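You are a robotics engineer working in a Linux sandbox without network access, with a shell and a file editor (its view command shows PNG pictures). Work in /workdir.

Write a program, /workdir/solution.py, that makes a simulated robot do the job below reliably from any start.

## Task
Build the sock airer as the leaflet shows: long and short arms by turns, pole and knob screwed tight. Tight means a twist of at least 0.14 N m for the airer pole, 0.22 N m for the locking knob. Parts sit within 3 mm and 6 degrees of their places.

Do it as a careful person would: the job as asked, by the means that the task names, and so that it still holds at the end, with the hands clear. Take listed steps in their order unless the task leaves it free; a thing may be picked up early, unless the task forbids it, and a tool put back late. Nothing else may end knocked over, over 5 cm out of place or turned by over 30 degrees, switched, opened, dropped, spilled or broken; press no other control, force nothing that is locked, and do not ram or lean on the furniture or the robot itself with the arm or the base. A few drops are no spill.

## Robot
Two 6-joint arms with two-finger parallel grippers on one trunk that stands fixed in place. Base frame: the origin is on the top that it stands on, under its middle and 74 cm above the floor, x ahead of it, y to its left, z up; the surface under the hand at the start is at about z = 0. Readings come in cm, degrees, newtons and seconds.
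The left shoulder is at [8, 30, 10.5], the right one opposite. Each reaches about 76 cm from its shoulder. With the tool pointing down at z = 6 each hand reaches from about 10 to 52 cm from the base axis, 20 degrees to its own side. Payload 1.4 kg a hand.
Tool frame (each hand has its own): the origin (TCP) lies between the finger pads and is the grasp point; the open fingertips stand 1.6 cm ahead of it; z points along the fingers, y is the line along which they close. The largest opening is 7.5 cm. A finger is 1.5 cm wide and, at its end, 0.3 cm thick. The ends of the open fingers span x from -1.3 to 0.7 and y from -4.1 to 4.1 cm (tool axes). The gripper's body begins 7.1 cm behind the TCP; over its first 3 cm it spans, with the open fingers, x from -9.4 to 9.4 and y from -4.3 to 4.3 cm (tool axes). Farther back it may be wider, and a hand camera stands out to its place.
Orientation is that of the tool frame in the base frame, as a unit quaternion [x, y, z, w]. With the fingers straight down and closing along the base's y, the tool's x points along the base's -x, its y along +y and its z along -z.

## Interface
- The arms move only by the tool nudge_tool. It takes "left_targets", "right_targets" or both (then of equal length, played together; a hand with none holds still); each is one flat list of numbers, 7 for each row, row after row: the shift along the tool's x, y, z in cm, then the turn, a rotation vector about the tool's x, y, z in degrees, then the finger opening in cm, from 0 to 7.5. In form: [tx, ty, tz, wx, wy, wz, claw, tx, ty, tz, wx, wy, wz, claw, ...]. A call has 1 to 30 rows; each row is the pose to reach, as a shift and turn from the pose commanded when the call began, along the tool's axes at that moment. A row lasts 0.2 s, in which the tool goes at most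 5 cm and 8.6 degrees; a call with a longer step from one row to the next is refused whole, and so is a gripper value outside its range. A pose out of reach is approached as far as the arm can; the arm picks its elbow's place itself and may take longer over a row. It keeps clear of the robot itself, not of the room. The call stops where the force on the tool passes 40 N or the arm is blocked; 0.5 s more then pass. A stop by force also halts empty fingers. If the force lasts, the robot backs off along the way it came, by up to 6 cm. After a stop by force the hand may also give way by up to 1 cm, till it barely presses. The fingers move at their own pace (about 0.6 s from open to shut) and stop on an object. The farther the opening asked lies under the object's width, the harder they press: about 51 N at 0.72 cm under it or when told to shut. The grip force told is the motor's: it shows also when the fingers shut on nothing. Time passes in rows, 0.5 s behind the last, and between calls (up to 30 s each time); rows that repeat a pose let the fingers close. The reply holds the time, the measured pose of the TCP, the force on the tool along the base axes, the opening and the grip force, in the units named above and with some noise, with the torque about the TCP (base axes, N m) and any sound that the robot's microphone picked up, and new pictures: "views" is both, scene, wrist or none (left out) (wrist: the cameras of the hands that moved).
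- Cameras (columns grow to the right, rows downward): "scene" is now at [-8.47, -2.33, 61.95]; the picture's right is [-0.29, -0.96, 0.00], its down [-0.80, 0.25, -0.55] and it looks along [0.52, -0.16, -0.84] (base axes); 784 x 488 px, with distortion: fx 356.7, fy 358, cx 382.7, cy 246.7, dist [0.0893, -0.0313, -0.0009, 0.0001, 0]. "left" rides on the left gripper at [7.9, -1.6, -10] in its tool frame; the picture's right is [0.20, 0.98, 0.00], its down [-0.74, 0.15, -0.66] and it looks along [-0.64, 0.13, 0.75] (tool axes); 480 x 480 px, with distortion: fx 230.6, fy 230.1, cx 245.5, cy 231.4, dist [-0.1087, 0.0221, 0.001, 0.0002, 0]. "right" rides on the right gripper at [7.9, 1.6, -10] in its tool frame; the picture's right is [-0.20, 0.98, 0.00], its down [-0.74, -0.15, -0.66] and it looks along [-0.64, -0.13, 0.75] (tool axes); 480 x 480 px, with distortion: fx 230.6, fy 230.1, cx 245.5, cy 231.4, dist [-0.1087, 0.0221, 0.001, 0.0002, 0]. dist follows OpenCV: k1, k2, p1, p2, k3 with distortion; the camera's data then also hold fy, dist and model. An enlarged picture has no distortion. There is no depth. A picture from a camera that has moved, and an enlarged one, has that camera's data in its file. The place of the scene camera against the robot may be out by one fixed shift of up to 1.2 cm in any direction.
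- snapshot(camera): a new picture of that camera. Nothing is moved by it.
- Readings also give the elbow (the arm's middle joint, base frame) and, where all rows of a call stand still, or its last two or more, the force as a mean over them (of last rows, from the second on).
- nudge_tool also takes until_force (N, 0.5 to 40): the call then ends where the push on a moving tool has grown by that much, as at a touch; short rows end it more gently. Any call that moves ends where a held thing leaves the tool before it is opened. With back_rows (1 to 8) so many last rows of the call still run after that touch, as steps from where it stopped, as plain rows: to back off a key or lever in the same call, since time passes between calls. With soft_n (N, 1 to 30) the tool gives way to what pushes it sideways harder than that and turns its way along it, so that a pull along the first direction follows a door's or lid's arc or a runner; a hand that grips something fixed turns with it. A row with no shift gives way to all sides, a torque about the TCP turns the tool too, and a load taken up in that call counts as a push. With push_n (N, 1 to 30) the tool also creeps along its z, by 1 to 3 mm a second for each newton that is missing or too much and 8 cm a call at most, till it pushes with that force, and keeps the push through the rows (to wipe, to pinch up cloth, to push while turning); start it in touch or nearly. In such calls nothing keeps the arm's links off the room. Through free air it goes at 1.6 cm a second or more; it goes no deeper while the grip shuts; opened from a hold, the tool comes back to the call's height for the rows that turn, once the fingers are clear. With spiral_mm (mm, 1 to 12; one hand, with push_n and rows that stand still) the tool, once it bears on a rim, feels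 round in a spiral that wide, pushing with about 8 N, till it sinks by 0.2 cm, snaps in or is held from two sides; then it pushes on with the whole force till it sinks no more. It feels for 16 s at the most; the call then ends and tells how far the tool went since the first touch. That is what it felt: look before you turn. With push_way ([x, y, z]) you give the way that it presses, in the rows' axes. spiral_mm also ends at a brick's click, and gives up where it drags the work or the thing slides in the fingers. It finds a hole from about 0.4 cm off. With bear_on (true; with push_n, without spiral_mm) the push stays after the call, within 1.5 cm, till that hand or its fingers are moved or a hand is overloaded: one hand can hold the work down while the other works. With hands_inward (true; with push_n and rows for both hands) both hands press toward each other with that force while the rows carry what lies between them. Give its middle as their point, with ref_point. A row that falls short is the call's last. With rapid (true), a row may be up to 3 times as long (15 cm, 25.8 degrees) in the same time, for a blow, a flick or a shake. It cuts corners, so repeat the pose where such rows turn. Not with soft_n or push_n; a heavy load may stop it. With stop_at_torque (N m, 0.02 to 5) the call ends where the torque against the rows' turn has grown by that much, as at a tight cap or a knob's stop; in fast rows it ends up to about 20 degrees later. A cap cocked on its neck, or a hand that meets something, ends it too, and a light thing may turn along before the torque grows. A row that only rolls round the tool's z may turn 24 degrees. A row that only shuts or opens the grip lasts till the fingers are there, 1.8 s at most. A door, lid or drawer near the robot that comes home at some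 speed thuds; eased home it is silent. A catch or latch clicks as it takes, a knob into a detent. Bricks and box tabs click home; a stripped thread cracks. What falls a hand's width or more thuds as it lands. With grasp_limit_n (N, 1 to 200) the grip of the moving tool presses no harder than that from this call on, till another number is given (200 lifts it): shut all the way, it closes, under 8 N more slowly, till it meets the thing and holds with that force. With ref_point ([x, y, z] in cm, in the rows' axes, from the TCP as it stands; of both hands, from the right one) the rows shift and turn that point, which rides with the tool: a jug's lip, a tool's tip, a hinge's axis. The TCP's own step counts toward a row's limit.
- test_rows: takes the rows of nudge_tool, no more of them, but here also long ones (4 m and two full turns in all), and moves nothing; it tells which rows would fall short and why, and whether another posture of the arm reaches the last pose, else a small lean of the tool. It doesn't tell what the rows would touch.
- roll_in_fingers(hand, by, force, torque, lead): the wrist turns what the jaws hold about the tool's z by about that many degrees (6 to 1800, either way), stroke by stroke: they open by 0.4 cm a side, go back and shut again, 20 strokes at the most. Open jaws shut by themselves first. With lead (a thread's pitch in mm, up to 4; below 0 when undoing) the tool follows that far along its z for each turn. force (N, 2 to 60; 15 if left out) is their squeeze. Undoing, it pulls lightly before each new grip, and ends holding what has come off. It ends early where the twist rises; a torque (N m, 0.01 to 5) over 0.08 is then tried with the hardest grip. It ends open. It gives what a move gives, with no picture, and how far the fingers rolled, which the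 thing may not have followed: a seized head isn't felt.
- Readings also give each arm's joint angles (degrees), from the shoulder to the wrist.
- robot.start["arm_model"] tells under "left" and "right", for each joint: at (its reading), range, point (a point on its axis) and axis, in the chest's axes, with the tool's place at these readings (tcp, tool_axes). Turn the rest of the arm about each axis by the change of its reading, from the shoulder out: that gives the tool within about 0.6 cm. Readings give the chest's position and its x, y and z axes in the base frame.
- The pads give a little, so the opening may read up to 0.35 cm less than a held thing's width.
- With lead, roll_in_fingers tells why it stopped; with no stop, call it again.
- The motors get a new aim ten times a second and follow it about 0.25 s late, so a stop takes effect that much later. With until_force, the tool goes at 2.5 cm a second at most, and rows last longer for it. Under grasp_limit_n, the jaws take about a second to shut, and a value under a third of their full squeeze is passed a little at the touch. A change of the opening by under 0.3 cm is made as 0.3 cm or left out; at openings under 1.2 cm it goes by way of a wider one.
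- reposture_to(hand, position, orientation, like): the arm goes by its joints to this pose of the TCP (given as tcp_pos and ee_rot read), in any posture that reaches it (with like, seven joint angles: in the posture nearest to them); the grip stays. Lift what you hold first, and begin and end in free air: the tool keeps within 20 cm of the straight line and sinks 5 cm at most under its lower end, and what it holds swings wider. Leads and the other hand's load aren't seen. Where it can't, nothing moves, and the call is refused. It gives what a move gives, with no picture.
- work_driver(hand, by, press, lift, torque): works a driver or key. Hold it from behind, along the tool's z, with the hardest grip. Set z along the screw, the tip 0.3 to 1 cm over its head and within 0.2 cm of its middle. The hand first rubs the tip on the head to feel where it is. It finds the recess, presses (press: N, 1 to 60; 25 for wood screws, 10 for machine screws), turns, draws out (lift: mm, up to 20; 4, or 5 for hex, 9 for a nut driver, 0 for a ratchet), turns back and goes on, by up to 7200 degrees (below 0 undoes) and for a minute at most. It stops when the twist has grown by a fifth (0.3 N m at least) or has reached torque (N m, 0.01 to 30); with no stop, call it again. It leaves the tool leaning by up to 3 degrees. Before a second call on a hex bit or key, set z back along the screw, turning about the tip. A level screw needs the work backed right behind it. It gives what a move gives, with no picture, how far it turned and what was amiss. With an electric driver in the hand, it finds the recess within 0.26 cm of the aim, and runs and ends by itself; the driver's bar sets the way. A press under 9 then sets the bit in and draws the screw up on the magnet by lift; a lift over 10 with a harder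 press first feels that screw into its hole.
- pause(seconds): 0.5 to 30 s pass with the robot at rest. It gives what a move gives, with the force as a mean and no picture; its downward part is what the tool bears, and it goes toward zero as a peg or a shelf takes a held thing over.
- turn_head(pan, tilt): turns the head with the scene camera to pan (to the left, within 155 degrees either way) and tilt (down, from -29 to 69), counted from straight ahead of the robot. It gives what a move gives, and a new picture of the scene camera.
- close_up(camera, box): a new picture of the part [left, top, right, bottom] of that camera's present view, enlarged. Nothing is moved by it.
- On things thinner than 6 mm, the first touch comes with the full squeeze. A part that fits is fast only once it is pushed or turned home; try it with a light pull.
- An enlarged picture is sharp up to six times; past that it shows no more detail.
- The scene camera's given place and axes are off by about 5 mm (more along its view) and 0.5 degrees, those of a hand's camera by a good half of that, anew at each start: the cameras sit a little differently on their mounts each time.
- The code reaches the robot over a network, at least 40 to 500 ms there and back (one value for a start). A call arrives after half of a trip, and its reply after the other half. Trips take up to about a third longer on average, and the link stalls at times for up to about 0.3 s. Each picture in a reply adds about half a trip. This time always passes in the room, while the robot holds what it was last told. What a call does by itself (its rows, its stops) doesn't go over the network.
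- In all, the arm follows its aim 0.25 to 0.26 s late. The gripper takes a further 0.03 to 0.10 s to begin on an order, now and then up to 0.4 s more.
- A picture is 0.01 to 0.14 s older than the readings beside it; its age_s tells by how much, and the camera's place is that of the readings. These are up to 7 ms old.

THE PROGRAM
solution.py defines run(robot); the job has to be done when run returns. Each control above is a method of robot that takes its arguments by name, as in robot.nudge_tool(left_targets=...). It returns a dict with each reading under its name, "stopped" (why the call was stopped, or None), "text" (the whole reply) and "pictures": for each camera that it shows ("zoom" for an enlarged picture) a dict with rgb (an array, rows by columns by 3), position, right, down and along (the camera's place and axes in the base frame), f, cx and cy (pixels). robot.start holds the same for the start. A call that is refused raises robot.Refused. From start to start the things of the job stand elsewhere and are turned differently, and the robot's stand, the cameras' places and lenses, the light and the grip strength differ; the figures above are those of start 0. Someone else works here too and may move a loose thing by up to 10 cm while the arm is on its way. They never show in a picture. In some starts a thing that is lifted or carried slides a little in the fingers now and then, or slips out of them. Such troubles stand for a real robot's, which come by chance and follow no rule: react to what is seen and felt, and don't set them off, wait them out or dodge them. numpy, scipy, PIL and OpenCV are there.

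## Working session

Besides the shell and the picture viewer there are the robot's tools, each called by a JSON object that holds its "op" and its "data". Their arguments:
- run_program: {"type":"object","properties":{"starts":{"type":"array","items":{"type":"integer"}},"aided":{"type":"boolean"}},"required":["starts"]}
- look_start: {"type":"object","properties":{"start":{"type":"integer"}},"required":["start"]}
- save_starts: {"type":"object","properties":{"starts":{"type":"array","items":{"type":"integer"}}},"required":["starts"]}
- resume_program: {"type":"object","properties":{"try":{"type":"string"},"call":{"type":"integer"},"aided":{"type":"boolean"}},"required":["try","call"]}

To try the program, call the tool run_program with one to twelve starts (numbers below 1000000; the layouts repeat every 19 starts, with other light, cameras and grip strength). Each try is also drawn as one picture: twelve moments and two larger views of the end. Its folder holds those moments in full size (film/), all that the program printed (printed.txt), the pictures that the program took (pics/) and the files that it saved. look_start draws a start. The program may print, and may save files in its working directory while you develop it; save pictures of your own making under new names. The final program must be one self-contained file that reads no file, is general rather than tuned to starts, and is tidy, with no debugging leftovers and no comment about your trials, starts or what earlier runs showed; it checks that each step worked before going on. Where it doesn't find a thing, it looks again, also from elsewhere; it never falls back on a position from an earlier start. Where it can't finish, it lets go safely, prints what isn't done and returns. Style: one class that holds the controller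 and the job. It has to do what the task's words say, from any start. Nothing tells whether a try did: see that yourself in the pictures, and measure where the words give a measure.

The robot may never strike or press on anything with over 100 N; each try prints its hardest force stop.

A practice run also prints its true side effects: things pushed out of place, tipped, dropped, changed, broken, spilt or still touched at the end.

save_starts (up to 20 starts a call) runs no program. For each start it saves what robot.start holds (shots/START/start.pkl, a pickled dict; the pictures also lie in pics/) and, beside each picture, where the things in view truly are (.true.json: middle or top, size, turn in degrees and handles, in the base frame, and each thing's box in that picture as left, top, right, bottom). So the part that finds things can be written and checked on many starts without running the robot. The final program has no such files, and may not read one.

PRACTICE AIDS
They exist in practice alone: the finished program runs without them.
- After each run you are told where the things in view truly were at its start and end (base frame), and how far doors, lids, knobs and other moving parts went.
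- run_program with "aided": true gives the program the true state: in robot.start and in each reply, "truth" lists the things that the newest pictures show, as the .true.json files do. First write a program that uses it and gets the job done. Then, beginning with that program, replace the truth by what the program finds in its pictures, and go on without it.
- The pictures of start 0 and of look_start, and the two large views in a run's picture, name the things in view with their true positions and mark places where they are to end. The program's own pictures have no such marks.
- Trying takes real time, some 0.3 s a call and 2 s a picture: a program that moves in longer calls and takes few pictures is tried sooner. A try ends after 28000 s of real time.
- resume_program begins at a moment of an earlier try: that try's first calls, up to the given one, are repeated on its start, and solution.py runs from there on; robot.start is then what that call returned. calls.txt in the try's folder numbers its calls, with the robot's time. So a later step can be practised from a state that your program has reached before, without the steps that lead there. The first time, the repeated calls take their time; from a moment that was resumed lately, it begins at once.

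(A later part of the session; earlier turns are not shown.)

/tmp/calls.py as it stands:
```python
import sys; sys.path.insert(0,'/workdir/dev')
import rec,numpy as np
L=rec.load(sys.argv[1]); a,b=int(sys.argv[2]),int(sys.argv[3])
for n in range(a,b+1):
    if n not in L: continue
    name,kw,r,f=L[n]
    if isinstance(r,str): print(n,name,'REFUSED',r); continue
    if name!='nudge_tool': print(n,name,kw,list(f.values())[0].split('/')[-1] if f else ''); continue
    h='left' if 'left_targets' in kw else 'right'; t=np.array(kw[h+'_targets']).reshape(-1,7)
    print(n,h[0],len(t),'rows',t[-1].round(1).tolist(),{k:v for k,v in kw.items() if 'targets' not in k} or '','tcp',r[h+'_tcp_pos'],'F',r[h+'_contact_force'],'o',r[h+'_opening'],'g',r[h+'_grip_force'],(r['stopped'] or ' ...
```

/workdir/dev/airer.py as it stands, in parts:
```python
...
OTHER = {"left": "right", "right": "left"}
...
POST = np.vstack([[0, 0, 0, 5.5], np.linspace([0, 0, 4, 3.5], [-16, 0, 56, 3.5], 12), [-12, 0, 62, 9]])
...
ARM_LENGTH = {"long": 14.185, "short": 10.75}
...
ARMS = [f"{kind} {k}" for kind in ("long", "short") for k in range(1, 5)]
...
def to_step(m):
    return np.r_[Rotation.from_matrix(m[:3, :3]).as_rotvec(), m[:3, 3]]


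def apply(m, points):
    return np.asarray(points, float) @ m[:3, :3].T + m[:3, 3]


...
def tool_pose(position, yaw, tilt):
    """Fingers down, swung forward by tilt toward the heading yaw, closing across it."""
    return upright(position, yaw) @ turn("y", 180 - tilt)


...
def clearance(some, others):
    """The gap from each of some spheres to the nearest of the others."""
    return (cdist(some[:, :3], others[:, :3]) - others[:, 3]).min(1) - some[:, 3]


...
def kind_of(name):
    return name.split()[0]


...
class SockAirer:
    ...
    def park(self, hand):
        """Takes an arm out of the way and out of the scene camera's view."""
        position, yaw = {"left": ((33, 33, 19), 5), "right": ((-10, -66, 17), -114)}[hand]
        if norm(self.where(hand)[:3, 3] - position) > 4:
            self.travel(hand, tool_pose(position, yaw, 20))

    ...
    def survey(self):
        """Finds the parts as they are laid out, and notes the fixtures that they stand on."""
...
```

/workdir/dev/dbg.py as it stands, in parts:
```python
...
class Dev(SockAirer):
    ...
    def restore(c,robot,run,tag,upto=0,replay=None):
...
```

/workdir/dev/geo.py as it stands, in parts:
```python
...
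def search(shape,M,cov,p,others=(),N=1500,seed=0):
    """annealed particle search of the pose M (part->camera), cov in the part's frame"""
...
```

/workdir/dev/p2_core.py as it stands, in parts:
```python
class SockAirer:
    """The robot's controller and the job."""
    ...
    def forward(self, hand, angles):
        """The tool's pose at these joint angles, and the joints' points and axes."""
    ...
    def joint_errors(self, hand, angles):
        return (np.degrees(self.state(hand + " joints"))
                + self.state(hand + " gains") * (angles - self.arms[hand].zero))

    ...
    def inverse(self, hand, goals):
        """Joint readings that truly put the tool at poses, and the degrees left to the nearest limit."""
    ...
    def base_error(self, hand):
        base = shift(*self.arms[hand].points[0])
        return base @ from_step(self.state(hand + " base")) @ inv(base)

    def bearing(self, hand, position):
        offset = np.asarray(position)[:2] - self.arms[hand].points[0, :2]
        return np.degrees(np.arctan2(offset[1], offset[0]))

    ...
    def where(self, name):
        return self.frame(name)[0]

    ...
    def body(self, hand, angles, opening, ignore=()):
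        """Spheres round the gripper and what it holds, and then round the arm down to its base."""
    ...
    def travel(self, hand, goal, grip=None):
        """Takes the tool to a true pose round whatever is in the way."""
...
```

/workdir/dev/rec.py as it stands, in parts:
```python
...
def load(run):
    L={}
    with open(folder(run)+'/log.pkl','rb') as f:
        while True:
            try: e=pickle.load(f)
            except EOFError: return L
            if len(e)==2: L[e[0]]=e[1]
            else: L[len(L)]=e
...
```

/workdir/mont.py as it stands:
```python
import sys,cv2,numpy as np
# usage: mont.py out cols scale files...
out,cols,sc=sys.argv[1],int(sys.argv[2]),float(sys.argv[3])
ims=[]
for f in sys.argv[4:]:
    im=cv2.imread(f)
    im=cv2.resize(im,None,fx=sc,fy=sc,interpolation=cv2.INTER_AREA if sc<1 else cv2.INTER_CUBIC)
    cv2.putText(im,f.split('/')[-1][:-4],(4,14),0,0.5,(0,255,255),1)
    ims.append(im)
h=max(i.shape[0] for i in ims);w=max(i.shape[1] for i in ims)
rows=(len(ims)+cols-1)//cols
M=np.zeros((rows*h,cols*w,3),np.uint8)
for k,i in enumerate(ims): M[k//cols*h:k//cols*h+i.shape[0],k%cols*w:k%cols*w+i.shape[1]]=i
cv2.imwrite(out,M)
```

```bash
cd /workdir; awk '/PRINT The long 3 is fitted/{f=1} f{print; n++} n>22{exit}' runs/021_start111/dev.txt | cut -c1-200; for k in 100 101 102 103 104 105 106 109 110; do echo == $k; grep -E "^-- pick|Setback" runs/021_start$k/dev.txt | awk '/Setback.*cover/{exit} {print}' | grep -vE "pick (long|short|pole).* right from None.*proper" | cut -c1-150; done
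```

```text
PRINT The long 3 is fitted.
== checkpoint long 4 call 235 t=423.4
-- pick long 4 left from None mid [30.3 -5.2  3. ] lean 2 low 1.1 x [-1. -0.  0.] hold [13.1 -0.   0.6] tilt 42 
[239] fit left x5.1 long4:0.87 sur 2.4
[241] fit left x5.0 long4:0.82 sur 4.2
[243] at long 4 left dev [ 0.02 -0.05  0.09] [ 0.  -0.1  0.6] sd 0.25 F[0.5, -4.8, -0.7] Tz -0.01 o2.62 g0.2 
[244] shut long 4 left dev [-0.04 -0.08  0.02] [0.2 0.2 0. ] sd 0.25 F[-1.3, 6.2, 1.2] Tz -0.02 o0.81 g39.8 
[246] fit left x5.6 long4:0.60 sur 1.1
[247] fit left x3.8 long4:0.48 sur 1.5
[248] fit left x2.7 long4:0.44 sur 1.0
PRINT Setback: the long 4 isn't in the left hand as it was.
== RECOVER the long 4 isn't in the left hand as it was
== checkpoint rec248 call 248 t=448.1
[251] fit left x5.6 long4:0.61 sur 0.5
[252] fit left x3.8 long4:0.37 sur 4.0
[253] fit left x2.7 long4:0.57 sur 0.8
[255] down long 4 at [ 17.82 -12.67   3.25] sd 8.20 F[-0.1, -0.5, 1.3] Tz 0.04 o0.79 g39.0 
[259] fit scene x6.0 foot:0.99 sur 0.2
[261] fit scene x6.1 long1:0.96 sur 0.4
[262] fit scene x6.1 long2:0.99 sur 1.4
[263] fit scene x6.1 long3:0.98 sur 1.8
[264] fit scene x6.1 short1:0.97 sur 0.2
[265] fit scene x6.1 short2:0.98 sur 0.2
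== 100
-- pick hub right from None mid [34.  -6.   1.6] lean 0 low 0.0 x [ 0.94  0.33 -0.  ] hold [-0.  -0.4  2.3] tilt 35 proper
-- pick cover right from None mid [  9.1 -10.1   0.5] lean 0 low -0.1 x [ 1. -0.  0.] hold [-0.4 -0.6  2.1] tilt 35 proper
-- pick knob right from None mid [ 33.3 -42.6   1.6] lean 0 low 0.0 x [ 1.    0.02 -0.  ] hold [-0.4 -0.4  3. ] tilt 36 proper
== 101
-- pick hub left from None mid [41.4 25.5  1.6] lean 0 low 0.0 x [ 0.96 -0.29 -0.  ] hold [-0.1 -0.   2.3] tilt 10 
-- pick hub right from None mid [38.4 -3.4  1.6] lean 0 low 0.0 x [ 0.49 -0.87  0.  ] hold [-0.  -0.4  2.3] tilt 35 proper
-- pick cover right from None mid [18.5 -2.   0.5] lean 0 low -0.1 x [ 1. -0.  0.] hold [-0.4 -0.6  2.1] tilt 35 proper
-- pick knob right from None mid [ 47.4 -44.6   2.5] lean 1 low 0.9 x [ 0.95 -0.32 -0.  ] hold [-0.6  0.   2.9] tilt 40 proper
== 102
-- pick hub right from None mid [41.8 -3.1  1.6] lean 0 low 0.0 x [ 0.94  0.33 -0.  ] hold [-0.4  0.   2.3] tilt 35 proper
-- pick cover right from None mid [46.9 13.6  0.6] lean 0 low -0.1 x [ 1. -0.  0.] hold [-0.8 -0.2  2. ] tilt 40 proper
== 103
-- pick hub right from None mid [ 48.  -22.9   1.6] lean 0 low 0.0 x [ 1.    0.05 -0.  ] hold [-0.4  0.   2.3] tilt 35 proper
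-- pick cover right from None mid [50.1  1.2  0.6] lean 0 low -0.0 x [ 1. -0.  0.] hold [-0.8 -0.2  2. ] tilt 40 proper
-- pick knob right from None mid [ 51.1 -61.6   2.5] lean 0 low 0.9 x [0.99 0.14 0.  ] hold [-0.4  0.4  2.9] tilt 40 proper
== 104
-- pick hub right from None mid [20.1 16.   1.6] lean 0 low 0.0 x [ 1.   -0.08 -0.  ] hold [-0.  -0.4  2.3] tilt 35 proper
-- pick cover right from None mid [ 33.1 -14.3   0.6] lean 0 low -0.1 x [ 1. -0.  0.] hold [-0.7  0.4  2. ] tilt 40 proper
== 105
-- pick hub right from None mid [51.2 14.4  1.6] lean 0 low 0.0 x [0.92 0.4  0.  ] hold [-0.3 -0.3  2.2] tilt 40 proper
PRINT Setback: the right hand missed the long 3.
-- pick cover right from None mid [37.4 -1.8  0.5] lean 0 low -0.1 x [ 1. -0.  0.] hold [-0.6  0.6  2. ] tilt 40 proper
== 106
-- pick hub left from None mid [55.  17.6  1.6] lean 0 low 0.0 x [0.94 0.35 0.  ] hold [-0.1  0.1  2.3] tilt 10 
-- pick hub right from None mid [36.  -3.5  1.6] lean 0 low -0.0 x [ 0.95 -0.31 -0.  ] hold [-0.3 -0.3  2.3] tilt 35 proper
-- pick cover right from None mid [43.8  1.9  0.6] lean 0 low -0.0 x [ 1. -0.  0.] hold [-0.7  0.   2.1] tilt 35 proper
== 109
-- pick hub right from None mid [42.3  7.1  1.6] lean 0 low 0.0 x [ 0.92  0.39 -0.  ] hold [-0.3  0.   2.3] tilt 30 proper
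PRINT Setback: the long 3 doesn't sit right.
-- pick long 1 left from None mid [ 25.8 -12.8  18.8] lean 2 low 17.1 x [-0.83  0.55 -0.02] hold [13.1 -0.   0.6] tilt 42 
-- pick long 1 right from left mid [35.1  6.5  9. ] lean 48 low 6.3 x [0.06 0.98 0.17] hold [ 4.1  0.  -0.1] tilt 30 proper
-- pick cover right from None mid [34.9 27.7  0.6] lean 0 low -0.0 x [ 1. -0.  0.] hold [-0.4 -0.7  2. ] tilt 40 proper
== 110
-- pick hub right from None mid [33.2 19.6  1.6] lean 0 low 0.0 x [ 0.95 -0.31 -0.  ] hold [-0.  -0.3  2.3] tilt 30 proper
PRINT Setback: the hub isn't where it was.
-- pick hub right from None mid [29.  27.9  1.6] lean 0 low 0.0 x [ 0.92 -0.39 -0.  ] hold [-0.  -0.4  2.2] tilt 40 proper
-- pick cover left from None mid [34.3 -9.2  0.5] lean 0 low -0.1 x [ 1.   -0.    0.01] hold [0.3 0.6 2.1] tilt 30 
-- pick cover right from None mid [16.  18.9  0.6] lean 0 low -0.0 x [ 0.21 -0.98 -0.  ] hold [ 0.5 -0.5  2.1] tilt 35 proper
-- pick knob right from None mid [ 36.1 -39.1   1.7] lean 0 low 0.1 x [ 0.99  0.15 -0.  ] hold [-0.3 -0.5  3. ] tilt 36 proper
```

```bash
cd /workdir
cat > solution.py <<'E'
import sys; sys.path.insert(0,'/workdir/dev')
from dbg import *
def run(robot):
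    s=SockAirer(robot); s.survey(); rng=np.random.default_rng(1); out=[]
    for hand,count in (('right',700),('left',300)):
        arm=s.arms[hand]
        s.travel(hand,tool_pose((28,30 if hand=='left' else -30,24),0,30))
        for k in range(count):
            sg=1 if hand=='right' else -1
            while True:
                mode=k%3
                p=[rng.uniform([-5,-50,2],[28,-8,25]),rng.uniform([10,5,2],[45,45,32]),rng.uniform([-10,-22,2],[22,22,32])][mode]*[1,sg,1]
                g=tool_pose(p,s.bearing(hand,p)+rng.normal()*35,rng.uniform(-10,60))
                end,room=s.inverse(hand,g)
                if room>4: break
            post=np.linspace(arm.angles,end,31)[1:]
            steps=[to_step(inv(arm.read)@s.forward(hand,a)[0]) for a in post]
            t=[round(float(v),4) for st in steps for v in (*st[3:],*np.degrees(st[:3]),7.5)]
            try: txt=robot.test_rows(**{hand+'_targets':t})['text']
            except robot.Refused as e: txt='REFUSED '+str(e)
            out.append((hand,post,txt,s.arms[OTHER[hand]].angles.copy()))
            if k<4: print(txt[:400])
        s.park(hand)
    pickle.dump((out,s.arms),open('guard.pkl','wb'))
E
```

```text
(no output)
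```

{"op": "run_program", "data": {"starts": [2]}}

```text
start 2: the program ran to its end; ended at 292 s after 1021 calls; force stops 0; side effects: none; picture: runs/022_start2/film.png
truly, at the start (base frame, cm): airer hub middle [44.3, 13.8, 1.6], turned -62.0 degrees; long airer arm middle [29.4, 17.6, 3.0], turned 0.0 degrees; long airer arm middle [29.4, 13.2, 3.0], turned 0.0 degrees; long airer arm middle [29.4, 8.8, 3.0], turned 0.0 degrees; long airer arm middle [29.4, 4.4, 3.0], turned 0.0 degrees; short airer arm middle [27.6, -40.4, 3.0], turned 0.0 degrees; short airer arm middle [27.6, -44.8, 3.0], turned 0.0 degrees; short airer arm middle [27.6, -49.2, 3.0], turned 0.0 degrees; short airer arm middle [27.6, -53.6, 3.0], turned 0.0 degrees; hub cover middle [39.7, 27.4, 0.7], turned -124.0 degrees; airer pole middle [47.5, -55.5, 10.4], turned -90.0 degrees; locking knob middle [50.9, -43.9, 2.6], turned 172.0 degrees; airer foot middle [33.0, -18.0, 2.3], turned -90.0 degrees
truly, at the end (base frame, cm): airer hub middle [44.3, 13.8, 1.6], turned -62.0 degrees; long airer arm middle [29.4, 17.6, 3.0], turned 0.0 degrees; long airer arm middle [29.4, 13.2, 3.0], turned 0.0 degrees; long airer arm middle [29.4, 8.8, 3.0], turned 0.0 degrees; long airer arm middle [29.4, 4.4, 3.0], turned 0.0 degrees; short airer arm middle [27.6, -40.4, 3.0], turned 0.0 degrees; short airer arm middle [27.6, -44.8, 3.0], turned 0.0 degrees; short airer arm middle [27.6, -49.2, 3.0], turned 0.0 degrees; short airer arm middle [27.6, -53.6, 3.0], turned 0.0 degrees; hub cover middle [39.7, 27.4, 0.7], turned -124.0 degrees; airer pole middle [47.5, -55.5, 10.4], turned -90.0 degrees; locking knob middle [50.9, -43.9, 2.6], turned 172.0 degrees
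right hand would fall short: row 24, 25, 26, 27, 28, 29, 30 (row 24: the arm would meet the robot's body; short by 0.4 cm and 1.0 degrees; no clear posture reaches the last pose from here; it does with the tool turned by [1.0, 11.0, 10.0] degrees about the base axes)
every row is in reach
right hand would fall short: row 26, 27, 28, 29, 30 (row 26: the arm would meet the other arm; short by 0.9 cm and 1.0 degrees; no clear posture reaches the last pose from here; it does with the tool turned by [3.0, 15.0, 0.0] degrees about the base axes)
every row is in reach
every row is in reach
every row is in reach
every row is in reach
left hand would fall short: row 27, 28, 29, 30 (row 27: the arm would meet the robot's body; short by 0.3 cm and 1.0 degrees; no clear posture reaches the last pose from here; it does with the tool turned by [-15.0, -1.0, 0.0] degrees about the base axes)
```

```bash
cd /workdir; cat > /tmp/guard.py <<'E'
import sys; sys.path.insert(0,'/workdir/dev')
from dbg import *
import re,collections
out,arms=pickle.load(open('/workdir/runs/022_start2/guard.pkl','rb'))
s=Dev.restore(None,'021_start101','pole'); s.arms=arms; s.x[:]=0; s.parts={}
D=[]
for hand,post,txt,other in out:
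    m=re.search(r'\(row (\d+): ([^;]*);',txt)
    D.append((hand,post,int(m[1])-1 if m else None,m[2] if m else txt[:30],other))
if __name__=='__main__':
    print(collections.Counter((d[0],d[3]) for d in D))
    for why in ("robot's body",'other arm'):
        print(why); k=0
        for hand,post,i,w,other in D:
            if why not in w: continue
            k+=1
            if k%4: continue
            b=s.body(hand,post[i],7.5); o=s.body(OTHER[hand],other,7.5)
            own=clearance(b[:-16],b[-9:]); p=clearance(b,POST); q=clearance(b,o)
            print(hand[0],post[i].round().astype(int),'tcp',s.forward(hand,post[i])[0][:3,3].round().astype(int),f'own {own.min():.1f}@{own.argmin()} post {p.min():.1f}@{p.argmin()} other {q.min():.1f}@{q.argmin()}/{clearance(o,b).argmin()}')
E
python3 /tmp/guard.py
```

```text
Counter({('right', 'every row is in reach'): 525, ('left', 'every row is in reach'): 245, ('right', "the arm would meet the robot's body"): 156, ('left', "the arm would meet the robot's body"): 54, ('right', 'the arm would meet the other arm'): 19, ('left', 'the arm would meet the other arm'): 1})
robot's body
r [ 40 -44 138  57  75 -24] tcp [ 17 -17  11] own 0.9@29 post 16.9@1 other 39.8@22/46
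r [ 45 -41 140  54  73 -28] tcp [ 16 -16  10] own 0.9@29 post 14.9@1 other 38.4@22/46
r [108  -1 104  50 135  49] tcp [ 5  5 17] own 21.6@34 post -2.0@30 other 18.3@1/47
r [ 26 -47 136  64  91   3] tcp [ 19 -24  12] own 0.3@29 post 21.3@50 other 45.3@9/47
r [ 95   9  97  71  84 -91] tcp [ 5  3 11] own 19.1@9 post -1.1@21 other 17.8@35/44
r [110  36  64  83  93 -35] tcp [-4  7 10] own 12.8@29 post -4.1@38 other 15.2@36/41
r [ 97 -26 144  17 114  21] tcp [ 8 -1  9] own 10.9@29 post 0.2@6 other 23.7@1/50
r [ 72 -45 140  73 101  47] tcp [  9 -20   9] own 1.0@16 post 13.4@8 other 39.6@9/50
r [ 88  -6 115  26  49 -32] tcp [-2  7 17] own 20.3@29 post -2.1@6 other 16.0@17/46
r [ 97  -4 108  36 118  28] tcp [ 7  7 16] own 21.2@29 post -0.9@29 other 16.0@1/47
r [ 91  -2 104  72  90 -27] tcp [ 8 -5 13] own 9.8@29 post 1.7@22 other 21.6@35/41
r [-30 -39 133  70  89  -7] tcp [ 17 -36  11] own -0.2@29 post 14.6@41 other 44.8@41/41
r [91 33 80 72 87 17] tcp [3 5 5] own 14.6@29 post -1.0@29 other 8.8@35/46
r [-50 -51 143  43  95   3] tcp [ 18 -46  12] own 1.0@29 post 7.6@41 other 38.5@41/41
r [ 87   2 121  15 108  18] tcp [12  9  9] own 21.4@29 post 0.6@29 other 13.1@1/50
r [-64 -40 133  68  90  -1] tcp [ 12 -42  11] own 0.5@29 post 10.0@41 other 37.8@41/41
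r [81 25 93 24 88 -2] tcp [13 18  6] own 24.5@34 post 7.4@29 other 5.8@22/47
r [-19 -54 133  74  83 -13] tcp [ 16 -33  13] own -0.6@29 post 16.3@41 other 48.1@41/41
r [ 88   8 101  55 119  55] tcp [12  5 11] own 21.4@34 post -1.5@29 other 15.9@9/47
r [-103  -41  133   80   85  -49] tcp [  2 -39  11] own 0.7@4 post 14.7@41 other 36.4@41/41
r [92 23 88 45 98 19] tcp [ 5 13  8] own 21.7@29 post -1.5@29 other 8.3@22/47
r [ 84  16 112  23 113  36] tcp [14 10  3] own 23.4@34 post -0.1@29 other 11.6@9/50
r [ 61 -57 143  56 110  20] tcp [ 17 -19  12] own 0.0@29 post 16.9@8 other 40.4@9/47
r [-83 -45 133  70  86  -9] tcp [  8 -42  12] own -0.2@29 post 9.3@41 other 34.7@41/41
r [110 -25 134  71  90  -5] tcp [  2 -19   8] own -0.4@29 post 5.8@35 other 35.1@35/45
r [ 98  14  90  72  90 -27] tcp [ 4  2 12] own 12.7@29 post -2.4@7 other 15.9@35/41
r [ 83   2 121  29 121  43] tcp [16  3  7] own 20.9@29 post 0.9@29 other 18.5@7/50
r [ -1 -48 136  68  58 -44] tcp [ 19 -24  13] own 0.9@29 post 21.3@50 other 47.1@1/50
r [ 80   0 129  14  60 -33] tcp [6 6 5] own 17.8@29 post 0.3@8 other 16.2@11/50
r [98 -7 96 82 89 -6] tcp [ 3 -8 19] own 7.5@29 post 0.8@22 other 24.4@35/41
r [ 92 -11 112  65  85 -27] tcp [ 6 -6 13] own 8.9@29 post 1.2@22 other 24.6@20/45
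r [150 -46 146  61  97  21] tcp [ -4 -24   6] own 0.6@29 post 13.0@20 other 44.0@20/50
r [ 92  -9 115  60  87 -16] tcp [ 5 -5 12] own 8.3@29 post 0.6@22 other 24.1@20/46
r [95  4 92 80 90 -5] tcp [ 4 -4 16] own 8.7@29 post -0.5@7 other 19.4@35/41
r [113 -30 137  43 115  35] tcp [ 2 -8 10] own 7.9@29 post 1.3@7 other 31.3@1/50
r [82 64 27 80 93 18] tcp [13 19  3] own 13.5@29 post 7.1@41 other 0.7@22/49
r [ 76  42  69  47  55 -54] tcp [12 21  5] own 22.7@34 post 11.9@40 other 3.9@20/48
r [93 25 92 36 96 12] tcp [ 4 15  5] own 23.3@29 post -1.0@29 other 7.6@21/47
r [ 85   7 114  35 108  36] tcp [12  5  6] own 20.4@29 post -0.6@29 other 15.8@7/50
l [ 91 -61 140  49  89  -1] tcp [ 5 12 16] own 0.5@29 post 7.9@11 other 36.6@1/50
l [ 85 -46 143  48  96   7] tcp [ 9 12 10] own 0.4@29 post 7.8@17 other 35.0@11/50
l [96 13 82 71 99 38] tcp [ 2 -5 16] own 18.2@29 post -2.0@29 other 19.3@20/47
l [ 75 -50 139  53  62 -25] tcp [ 4 12 13] own 0.1@29 post 8.9@11 other 35.0@1/50
l [ 87   1 123  27  95   9] tcp [ 9 -4  5] own 15.0@29 post 0.8@18 other 18.5@20/50
l [92  9 95 77 89  4] tcp [ 5  4 12] own 9.1@29 post -0.9@17 other 23.2@21/50
l [ 93  -5 105  65  64 -59] tcp [ 1  2 15] own 15.8@29 post -0.4@21 other 24.1@1/50
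l [ 32 -51 140  52  53 -31] tcp [16 14 14] own 0.7@29 post 15.4@11 other 38.4@11/50
l [ 91  -8 116  23  60 -22] tcp [-2 -8 17] own 19.4@29 post -1.7@18 other 17.3@0/50
l [ 90   2 115  43  89  -3] tcp [ 6 -2  7] own 12.6@29 post -1.6@16 other 20.3@22/50
l [ 97 -31 139  64  96  43] tcp [ 3 16  7] own 3.8@8 post 6.9@19 other 34.8@20/50
l [102 -12 109  47 114  29] tcp [ 4 -3 18] own 17.5@29 post -0.3@18 other 22.6@11/50
l [ 87  29  86  32  81 -13] tcp [  7 -19   6] own 24.0@34 post 6.3@29 other 5.3@1/50
other arm
r [82 44 59 25 96  5] tcp [16 31 12] own 24.4@34 post 9.5@40 other -1.4@8/48
r [ 87  30  85  20 110  19] tcp [13 23  8] own 24.8@34 post 7.0@38 other 0.7@5/49
r [ 79  48  43  57  80 -15] tcp [15 25 11] own 19.4@29 post 10.2@40 other 0.7@22/46
r [ 88  40  67  53  80 -26] tcp [ 7 19  6] own 21.1@29 post 6.8@39 other 1.8@20/47
l [ 94  44  62  42 133  48] tcp [ 11 -25   8] own 23.1@34 post 3.4@39 other -1.4@14/50
```

```bash
cd /workdir; cat > /tmp/guard2.py <<'E'
import sys; sys.path.insert(0,'/tmp')
from guard import *
def feats(hand,a,other,op=7.5):
    b=s.body(hand,a,op); o=s.body(OTHER[hand],other,7.5)
    plates=np.array([[6,y+d,0,3.5] for y in(-30,30) for d in(-7,-3.5,0,3.5,7)])
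    return clearance(b[:-16],b[-9:]).min(), clearance(b,POST).min(), clearance(b,o).min(), clearance(b[:-16],plates).min()
print('108',np.round(feats('right',np.array([71.9,55.9,47.1,41.8,82.2,-7.7]),np.array([-6.1,-7.1,96.4,70.9,89.9,-.8]),5.7),1))
print('111',np.round(feats('right',np.array([-73.9,-39.2,138.3,68.8,53.4,-53.9]),np.array([-6.1,-7.1,96.4,70.9,89.9,-.8]),6),1))
F=np.array([feats(h,p[i],o) for h,p,i,w,o in D if i is not None]); W=[(h,p[i].round(),w[-10:]) for h,p,i,w,o in D if i is not None]
G=np.array([feats(h,p[k],o) for h,p,i,w,o in D for k in range(20,30 if i is None else i,3)])
for m in ([1.2,2,2,2],[1.5,2,2.5,3],[1.5,2.5,3,3],[2,2.5,3,4]):
    bad=(F-m).min(1)>0
    print(m,'missed',bad.sum(),'of',len(F),'ok excluded',((G-m).min(1)<0).mean().round(3))
for k in np.flatnonzero((F-[1.2,2,2,2]).min(1)>0): print(W[k],F[k].round(1),s.forward(W[k][0],W[k][1])[0][:3,3].round())
E
python3 /tmp/guard2.py; python3 - <<'E'
import sys; sys.path.insert(0,'/workdir/dev')
from dbg import *
s=Dev.restore(None,'021_start111','cover')
for a in ([24.2,35.2,74.6,64.1,93.6,32.8],[24.0,36.6,79.5,57.4,92.9,32.3],[20.4,33.1,85.2,58.3,96,55.8]):
    b=s.body('right',np.array(a),3)
    for n in ARMS:
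        d=cdist(b[:,:3],apply(s.where(n),s.parts[n].shape.edges[:,:3])).min(1)-b[:,3]
        if d.min()<3: print(a[:2],n,d.min().round(2),d.argmin()-len(b),b[d.argmin()].round(1),'tip',apply(s.where(n),(ARM_LENGTH[kind_of(n)],0,0)).round(1))
print(s.base_error('right')[:3,3],s.joint_errors('right',np.array(a)))
E
```

```text
108 [23.2 12.4  2.7  9.8]
111 [ 0.9 10.6 37.   8.5]
[1.2, 2, 2, 2] missed 22 of 230 ok excluded 0.039
[1.5, 2, 2.5, 3] missed 12 of 230 ok excluded 0.047
[1.5, 2.5, 3, 3] missed 8 of 230 ok excluded 0.059
[2, 2.5, 3, 4] missed 2 of 230 ok excluded 0.077
('right', array([ 54., -42., 145.,  38.,  81., -10.]), "bot's body") [ 1.5 12.9 35.1  7.6] [ 17. -12.   9.]
('right', array([ 90.,  46.,  49.,  80.,  89., -19.]), ' other arm') [12.1  5.9  3.   8. ] [ 7. 14.  8.]
('right', array([ 84.,  36.,  44.,  58., 112.,  22.]), ' other arm') [21.4 10.2  2.5 18. ] [16. 22. 22.]
('right', array([-90., -40., 157.,  31., 108.,  26.]), "bot's body") [ 3.7 12.2 36.1  2.9] [  3. -49.   3.]
('right', array([131., -37., 157.,  55., 146.,  83.]), "bot's body") [ 2.8  5.9 35.2  3.3] [  7. -14.   4.]
('right', array([ 69., -43., 146.,  36.,  84.,  -7.]), "bot's body") [ 1.4  8.6 32.7  6.6] [13. -9.  9.]
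('right', array([ 82.,  24.,  56.,  52.,  55., -26.]), ' other arm') [21.9 12.5  2.9 22.3] [ 5. 20. 27.]
('right', array([99., 34., 38., 69., 86., -5.]), ' other arm') [15.2  3.5  4.1 20. ] [-3. 19. 24.]
('right', array([ 76.,  57.,  41.,  58., 105.,  31.]), ' other arm') [21.6 10.7  2.4  7.2] [21. 23.  4.]
('right', array([81., 25., 93., 24., 88., -2.]), "bot's body") [24.5  7.4  5.8  3.3] [13. 18.  7.]
('right', array([-28., -42., 144.,  45.,  67., -31.]), "bot's body") [ 1.4 14.8 45.3  8.2] [ 25. -35.   9.]
('right', array([ 86.,  46.,  39.,  79.,  84., -22.]), ' other arm') [12.8  7.9  3.   9.6] [ 9. 17. 13.]
('right', array([-48., -33., 143.,  68., 124.,  76.]), "bot's body") [ 2.6 13.6 42.   3.3] [ 10. -43.   6.]
('right', array([108., -41., 156.,  26.,  93.,   3.]), "bot's body") [ 2.2  3.3 33.1  2.9] [  0. -10.   4.]
('right', array([ 76.,  42.,  69.,  47.,  55., -54.]), "bot's body") [22.7 11.9  3.9  2.4] [12. 21.  5.]
('right', array([ 19., -35., 145.,  36.,  87.,  -4.]), "bot's body") [ 1.7 21.3 44.3  8.3] [ 26. -22.   7.]
('left', array([ 77.,  25., 101.,  17.,  47., -40.]), "bot's body") [24.9  9.1  4.8  2.4] [  7. -18.   6.]
('left', array([ 92.,  37.,  70.,  49., 103.,  28.]), "bot's body") [22.4  4.   3.7  2.6] [  6. -19.   7.]
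('left', array([ 97., -31., 139.,  64.,  96.,  43.]), "bot's body") [ 3.8  6.9 34.8  3. ] [ 3. 17.  7.]
('left', array([ 97., -56., 147.,  38., 106.,  10.]), "bot's body") [ 1.2  5.8 33.1  7.1] [ 7.  9. 13.]
('left', array([119., -34., 132.,  73.,  74., -61.]), "bot's body") [ 3.8  8.4 38.7  7.9] [-2. 18. 10.]
('left', array([ 87.,  29.,  86.,  32.,  81., -13.]), "bot's body") [24.   6.3  5.3  3.1] [  7. -19.   6.]
[24.2, 35.2] long 1 0.84 -6 [ 15.  -24.7  23.1   3.5] tip [ 17.9 -25.9  19.3]
[24.2, 35.2] long 4 2.29 -20 [ 37.8 -10.   16.4   1.5] tip [ 35.  -12.1  19.4]
[24.0, 36.6] long 1 0.51 -6 [ 15.3 -24.6  22.8   3.5] tip [ 17.9 -25.9  19.3]
[20.4, 33.1] long 1 1.07 -6 [ 14.8 -25.5  23.4   3.5] tip [ 17.9 -25.9  19.3]
[20.4, 33.1] short 4 2.45 -17 [ 44.  -14.2  19.3   3.3] tip [ 42.7 -20.   19.5]
[-0.70872668  0.86858904  0.29911037] [ 0.57359148  0.38586152  0.016292   -2.1896679   2.14351893 -4.76794154]
```

```bash
cd /workdir; sed -n '36,62p' runs/021_start107/dev.txt | cut -c1-120; ls runs/021_start107/ov | sed -n '28,70p' | tr '\n' ' '; ls shots; python3 mont.py /tmp/m.png 3 0.7 runs/021_start107/img/0051_scene.png $(ls runs/021_start107/ov/005[2-6]* | tail -5)
```

```text
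== checkpoint rec33 call 33 t=50.6
[37] fit scene x6.1 foot:0.98 sur 0.3
[38] fit scene x5.5 pole:0.20 sur 1.4
[39] fit scene x6.1 hub:0.91 sur 0.3
[40] fit scene x5.5 long1:0.97 sur 0.2
[41] fit scene x5.4 long2:0.98 sur 0.2
[42] fit scene x5.3 long3:0.92 sur 0.3
[43] fit scene x5.5 long4:0.93 sur 0.4
[44] fit scene x6.0 short1:0.96 sur 0.2
[45] fit scene x6.1 short2:0.96 sur 0.3
[46] fit scene x6.1 short3:0.85 sur 0.6
[47] fit scene x6.1 short4:0.28 sur 3.4
[48] fit scene x6.1 cover:0.90 sur 0.4
[49] fit scene x6.1 knob:0.99 sur 0.2
   TRUE short airer arm [15.3, -54.2, 2.3] 13.0 90 [0.0, 4.6]
   TRUE airer pole [29.8, -55.3, 3.4] -62.0 76 [-0.1, 6.8]
   missing ['pole', 'short 4'] done 0
== checkpoint pole call 50 t=56.8
[52] fit scene x6.1 pole:106.06 sur 4.0
-- identify pole scene: mid [ 31.5 -54.9   3.1] lean 82 low 0.5 x [-0.1  -0.09 -0.99]
[53] fit scene x6.1 short4:20.21 sur 3.0
[53] fit scene x6.1 short4:50.70 sur 4.0
[53] fit scene x6.1 short4:50.86 sur 4.0
-- identify short 4 scene: mid [ 22.1 -48.4   4.4] lean 106 low 3.2 x [-0.99  0.07  0.09]
-- pick pole right from None mid [ 31.3 -55.1   3.1] lean 82 low 0.5 x [-0.1  -0.09 -0.99] hold [-0.7  0.   5.6] tilt 50
[56] fit right x2.0 pole:0.23 sur 2.6
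[57] fit right x1.7 pole:0.74 sur 3.2
0040.jpg 0041.jpg 0042.jpg 0043.jpg 0044.jpg 0045.jpg 0046.jpg 0047.jpg 0048.jpg 0049.jpg 0052.jpg 0053.jpg 0053_1.jpg 0053_2.jpg 0056.jpg 0057.jpg 0059.jpg 0063.jpg 0065.jpg 0068.jpg 0070.jpg 0075.jpg 0079.jpg 0082.jpg 0084.jpg 0090.jpg 0093.jpg 0095.jpg 0097.jpg 0104.jpg 0108.jpg 0111.jpg 0113.jpg 0118.jpg 0121.jpg 0123.jpg 0125.jpg 0131.jpg 0135.jpg 0138.jpg 0140.jpg 0146.jpg 0149.jpg 0
1
10
11
12
13
14
15
16
17
18
2
3
4
5
6
7
8
9
```

View /tmp/m.png

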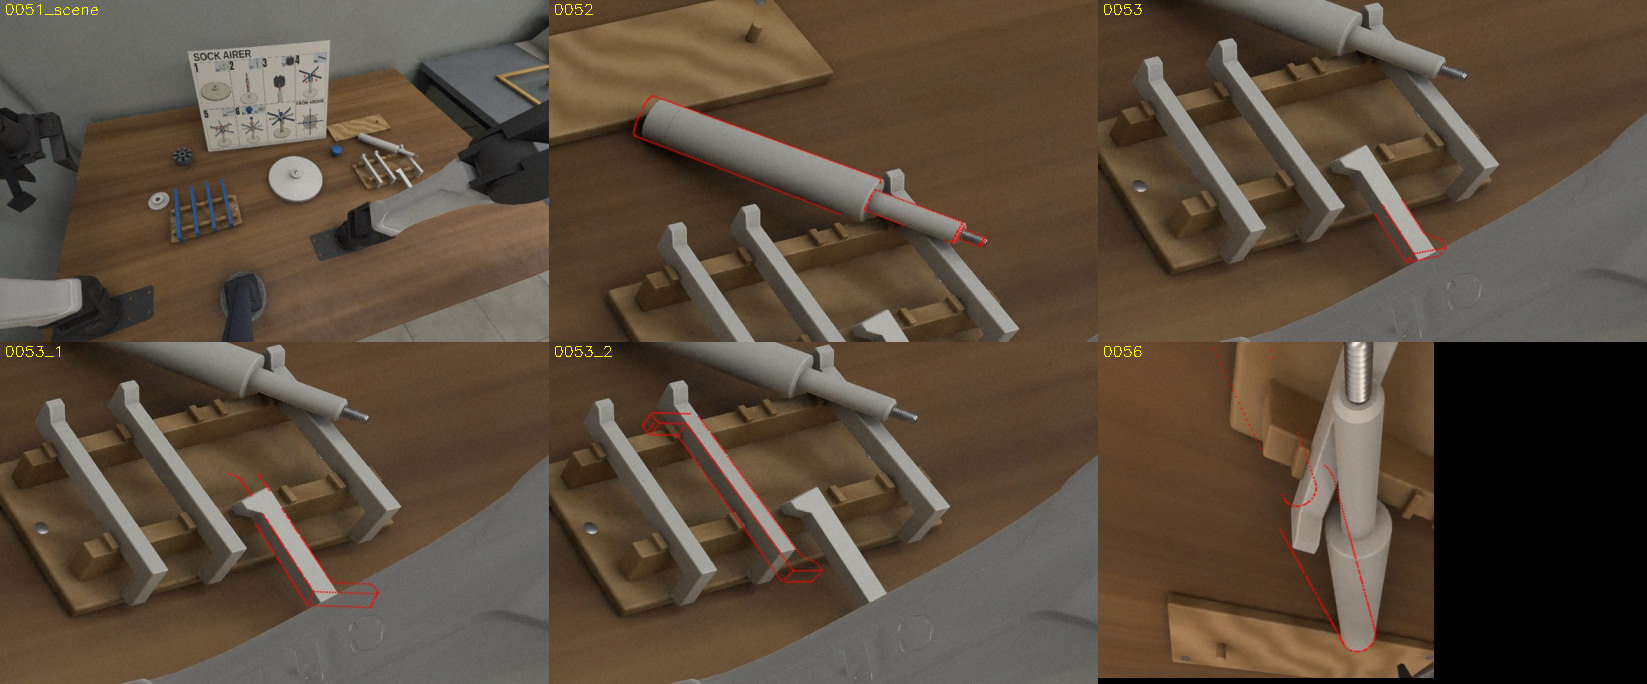

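```bash
cd /workdir; grep -B7 -A22 "missed the long 3" runs/021_start105/dev.txt | head -42 | grep -v "fit scene" | cut -c1-200; grep -B3 -A3 "the hub isn't where" runs/021_start110/dev.txt | head -8 | cut -c1-160; cat runs/021_start1*/dev.txt | grep -E "\] (at|shut) .* (left|right) dev" | awk '{for(i=1;i<=NF;i++) if($i=="dev") print $2,$3,$0}' | python3 -c "
import sys,re,numpy as np,collections
D=collections.defaultdict(list)
for l in sys.stdin:
    v=re.search(r'dev \[([^\]]*)\]',l)[1].split(); D[tuple(l.split()[:2])].append([float(x) for x in v])
for k,v in sorted(D.items()): v=np.abs(v); print(k,len(v),'p50',np.median(v,0).round(2),'p90',np.percentile(v,90,axis=0).round(2),'max',v.max(0))
"
```

```text
[207] watch long 2 off [ 0.02 -0.04 -0.07] [ 0.  -0.3  0.2] sd 0.03 F[2.3, 0.1, 0.8] Tz -0.04 o2.63 g0.0 
PRINT The long 2 is fitted.
== checkpoint long 3 call 207 t=302.5
-- pick long 3 right from None mid [29.8 17.1  3. ] lean 0 low 1.1 x [ 1.   -0.01  0.  ] hold [ 4.1  0.  -0.1] tilt 30 proper
[209] fit right x3.0 long3:0.91 sur 0.9
[211] fit right x2.6 long3:0.88 sur 2.3
[212] at long 3 right dev [ 0.14 -0.03 -0.05] [ 0.3 -0.1 -0.2] sd 0.08 F[-2.0, -5.9, -0.6] Tz 0.01 o2.63 g0.0 
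PRINT Setback: the right hand missed the long 3.
== RECOVER the right hand missed the long 3
== checkpoint rec213 call 213 t=312.9
   TRUE long airer arm [27.9, -24.8, 18.2] -127.0 3 [15.9, 20.6]
   TRUE long airer arm [39.6, -23.1, 18.4] -37.0 3 [16.1, 20.6]
   missing [] done 4
== checkpoint long 3 call 230 t=328.7
-- pick long 3 right from None mid [29.8 17.1  3. ] lean 0 low 1.1 x [ 1.   -0.01  0.  ] hold [ 4.1  0.  -0.1] tilt 30 proper
[233] fit right x3.2 long3:0.94 sur 0.9
[235] fit right x2.6 long3:0.81 sur 1.3
[238] at long 3 right dev [0.03 0.02 0.05] [-0.2 -0.  -0.1] sd 0.08 F[-1.4, -4.2, -1.6] Tz -0.03 o2.58 g0.0 
[239] shut long 3 right dev [-0.11  0.08 -0.21] [-0.2 -0.  -0.1] sd 0.09 F[0.6, 3.4, 1.9] Tz -0.02 o0.81 g44.9 
[241] fit right x2.6 long3:0.92 sur 2.2
[114] fit right x4.3 hub:0.87 sur 1.6
[116] fit right x3.5 hub:0.01 sur 0.1
[117] fit right x2.5 hub:0.10 sur 4.8
PRINT Setback: the hub isn't where it was.
== RECOVER the hub isn't where it was
== checkpoint rec117 call 117 t=245.4
[122] fit scene x6.0 foot:0.98 sur 0.2
[123] fit scene x6.0 hub:0.02 sur 0.3
('at', 'cover') 12 p50 [0.11 0.05 0.04] p90 [0.2  0.1  0.07] max [0.21 0.17 0.1 ]
('at', 'hub') 14 p50 [0.05 0.02 0.04] p90 [0.09 0.07 0.1 ] max [0.16 0.1  0.11]
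('at', 'knob') 15 p50 [0.16 0.74 8.28] p90 [0.27 0.91 8.62] max [0.58 0.93 8.81]
('at', 'long') 80 p50 [0.03 0.04 0.06] p90 [0.12 0.1  0.12] max [0.78 0.57 2.69]
('at', 'pole') 68 p50 [0.06 0.05 0.05] p90 [0.13 0.11 0.11] max [0.36 0.16 0.19]
('at', 'short') 40 p50 [0.04 0.06 0.04] p90 [0.09 0.11 0.1 ] max [0.13 0.16 0.16]
('shut', 'cover') 7 p50 [0.18 0.07 0.06] p90 [0.24 0.12 0.11] max [0.28 0.16 0.12]
('shut', 'hub') 14 p50 [0.08 0.04 0.06] p90 [0.16 0.11 0.1 ] max [0.26 0.2  0.11]
('shut', 'knob') 5 p50 [0.17 0.08 0.04] p90 [0.25 0.73 0.19] max [0.27 1.12 0.22]
('shut', 'long') 74 p50 [0.06 0.06 0.07] p90 [0.15 0.14 0.17] max [1.25 0.31 2.62]
('shut', 'pole') 68 p50 [0.09 0.04 0.07] p90 [0.22 0.08 0.14] max [0.33 0.12 0.24]
('shut', 'short') 40 p50 [0.06 0.04 0.06] p90 [0.1  0.1  0.11] max [0.15 0.12 0.15]
```

```bash
cd /workdir; python3 /tmp/calls.py 021_start105 212 215 | cut -c1-250; python3 - <<'E'
import sys,glob,os; sys.path.insert(0,'/workdir/dev')
import rec,numpy as np
v=[]
for d in sorted(glob.glob('/workdir/runs/021*')):
    L=rec.load(os.path.basename(d))
    for n,(name,kw,r,f) in L.items():
        if name=='nudge_tool' and kw.get('grasp_limit_n') and not isinstance(r,str):
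            h='left' if 'left_targets' in kw else 'right'; v.append((r[h+'_grip_force'],r[h+'_opening'],d[-3:],n,round(r['time_s']-L[n-1][2].get('time_s',np.nan),1)))
v.sort(); print(len(v)); print(v[:30])
E
python3 /tmp/calls.py 021_start111 499 502 | cut -c1-250;  python3 mont.py /tmp/m.png 3 0.8 runs/021_start111/ov/04{96,98}.jpg runs/021_start111/ov/0503.jpg
```

```text
212 r 4 rows [0.2, -0.0, 3.0, 0.1, 0.5, -0.3, 2.6]  tcp [25.27, 18.73, 4.55] F [-2.0, -5.9, -0.6] o 2.63 g 0.0 
213 r 1 rows [0, 0, 0, 0, 0, 0, 0] {'grasp_limit_n': 40} tcp [25.2, 18.82, 4.53] F [1.6, 9.1, 4.2] o 1.88 g 35.2 
214 r 1 rows [0.0, 0.0, 0.0, 0.0, 0.0, 0.0, 2.6]  tcp [25.19, 18.68, 4.39] F [1.7, 4.3, 2.1] o 2.58 g 0.0 
215 r 4 rows [0.1, 0.4, -5.1, 0.0, 0.1, 0.0, 2.6]  tcp [22.77, 18.87, 8.88] F [-2.0, -8.6, -2.8] o 2.58 g 0.1 
506
[(0.1, 0.0, '105', 429, 2.6), (1.6, 0.0, '104', 408, 2.7), (2.0, 0.0, '106', 414, 2.4), (7.8, 0.0, '109', 474, 2.7), (9.7, 0.0, '102', 407, 2.6), (15.6, 0.0, '111', 643, 2.5), (17.3, 0.0, '111', 553, 2.7), (20.1, 0.0, '111', 517, 2.5), (22.0, 0.0, '111', 535, 2.5), (24.4, 0.0, '111', 589, 2.5), (26.4, 0.0, '111', 571, 2.5), (28.5, 0.0, '111', 661, 2.4), (29.9, 2.41, '106', 58, 1.2), (30.0, 2.39, '110', 65, 1.7), (30.0, 2.41, '106', 104, 1.6), (30.1, 2.41, '106', 78, 1.5), (30.2, 2.41, '105', 54, 1.4), (30.2, 2.41, '106', 50, 1.4), (30.2, 2.41, '106', 87, 1.5), (30.3, 2.38, '111', 74, 2.2), (30.4, 2.39, '104', 56, 1.7), (30.4, 2.41, '106', 54, 1.3), (30.4, 2.41, '106', 62, 1.4), (30.4, 2.41, '106', 70, 1.4), (30.5, 2.4, '111', 99, 2.0), (30.5, 2.41, '106', 91, 1.4), (30.5, 2.41, '106', 95, 1.4), (30.6, 2.41, '106', 74, 1.4), (30.6, 2.41, '106', 99, 1.5), (30.7, 2.39, '108', 85, 1.7)]
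499 r 5 rows [0.0, 0.0, 3.1, -0.1, 0.3, -0.0, 5.8]  tcp [39.57, -40.81, 3.45] F [-1.0, -0.6, 1.6] o 5.89 g 0.5 
500 r 1 rows [-0.1, 0.1, -0.1, -0.1, -0.0, -0.2, 5.8]  tcp [39.53, -40.95, 3.3] F [-4.2, 3.8, 0.0] o 5.89 g 0.2 
501 r 1 rows [0, 0, 0, 0, 0, 0, 0] {'grasp_limit_n': 40} tcp [38.63, -40.42, 3.24] F [-8.4, 6.2, 0.2] o 3.29 g 40.7 
502 r 7 rows [1.0, -0.3, -5.2, -0.1, 0.1, 0.0, 0.0]  tcp [38.66, -42.75, 8.12] F [-0.2, 1.8, -3.4] o 3.29 g 40.6 
```

View /tmp/m.png

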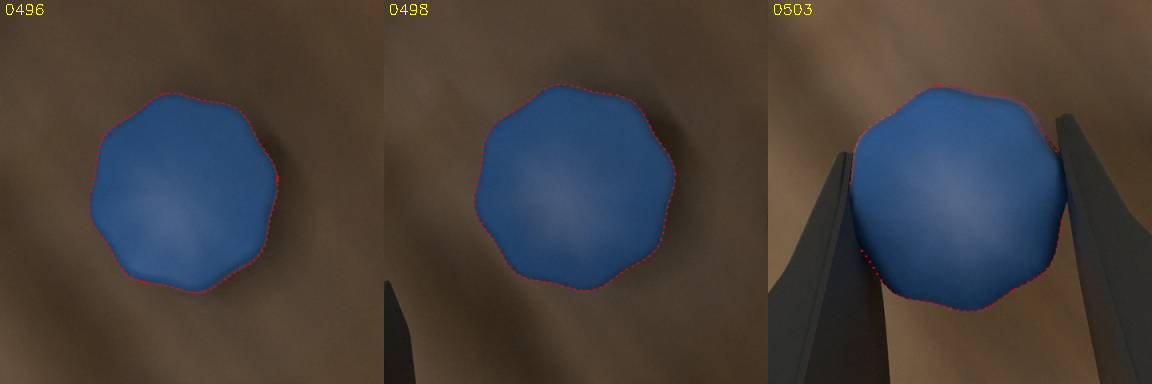

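```bash
cd /workdir; sed -n '208,216p' runs/021_start105/calls.txt; sed -n '237,240p' runs/021_start105/calls.txt; python3 mont.py /tmp/m.png 2 1.0 runs/021_start105/ov/02{11,41}.jpg
```

```text
208 308.0 s nudge_tool
209 308.0 s close_up
210 310.1 s nudge_tool
211 310.2 s close_up
212 311.7 s nudge_tool
213 312.9 s nudge_tool
214 314.3 s nudge_tool
215 315.7 s nudge_tool
216 324.4 s nudge_tool
237 348.6 s nudge_tool
238 349.4 s nudge_tool
239 350.8 s nudge_tool
240 352.7 s nudge_tool
```

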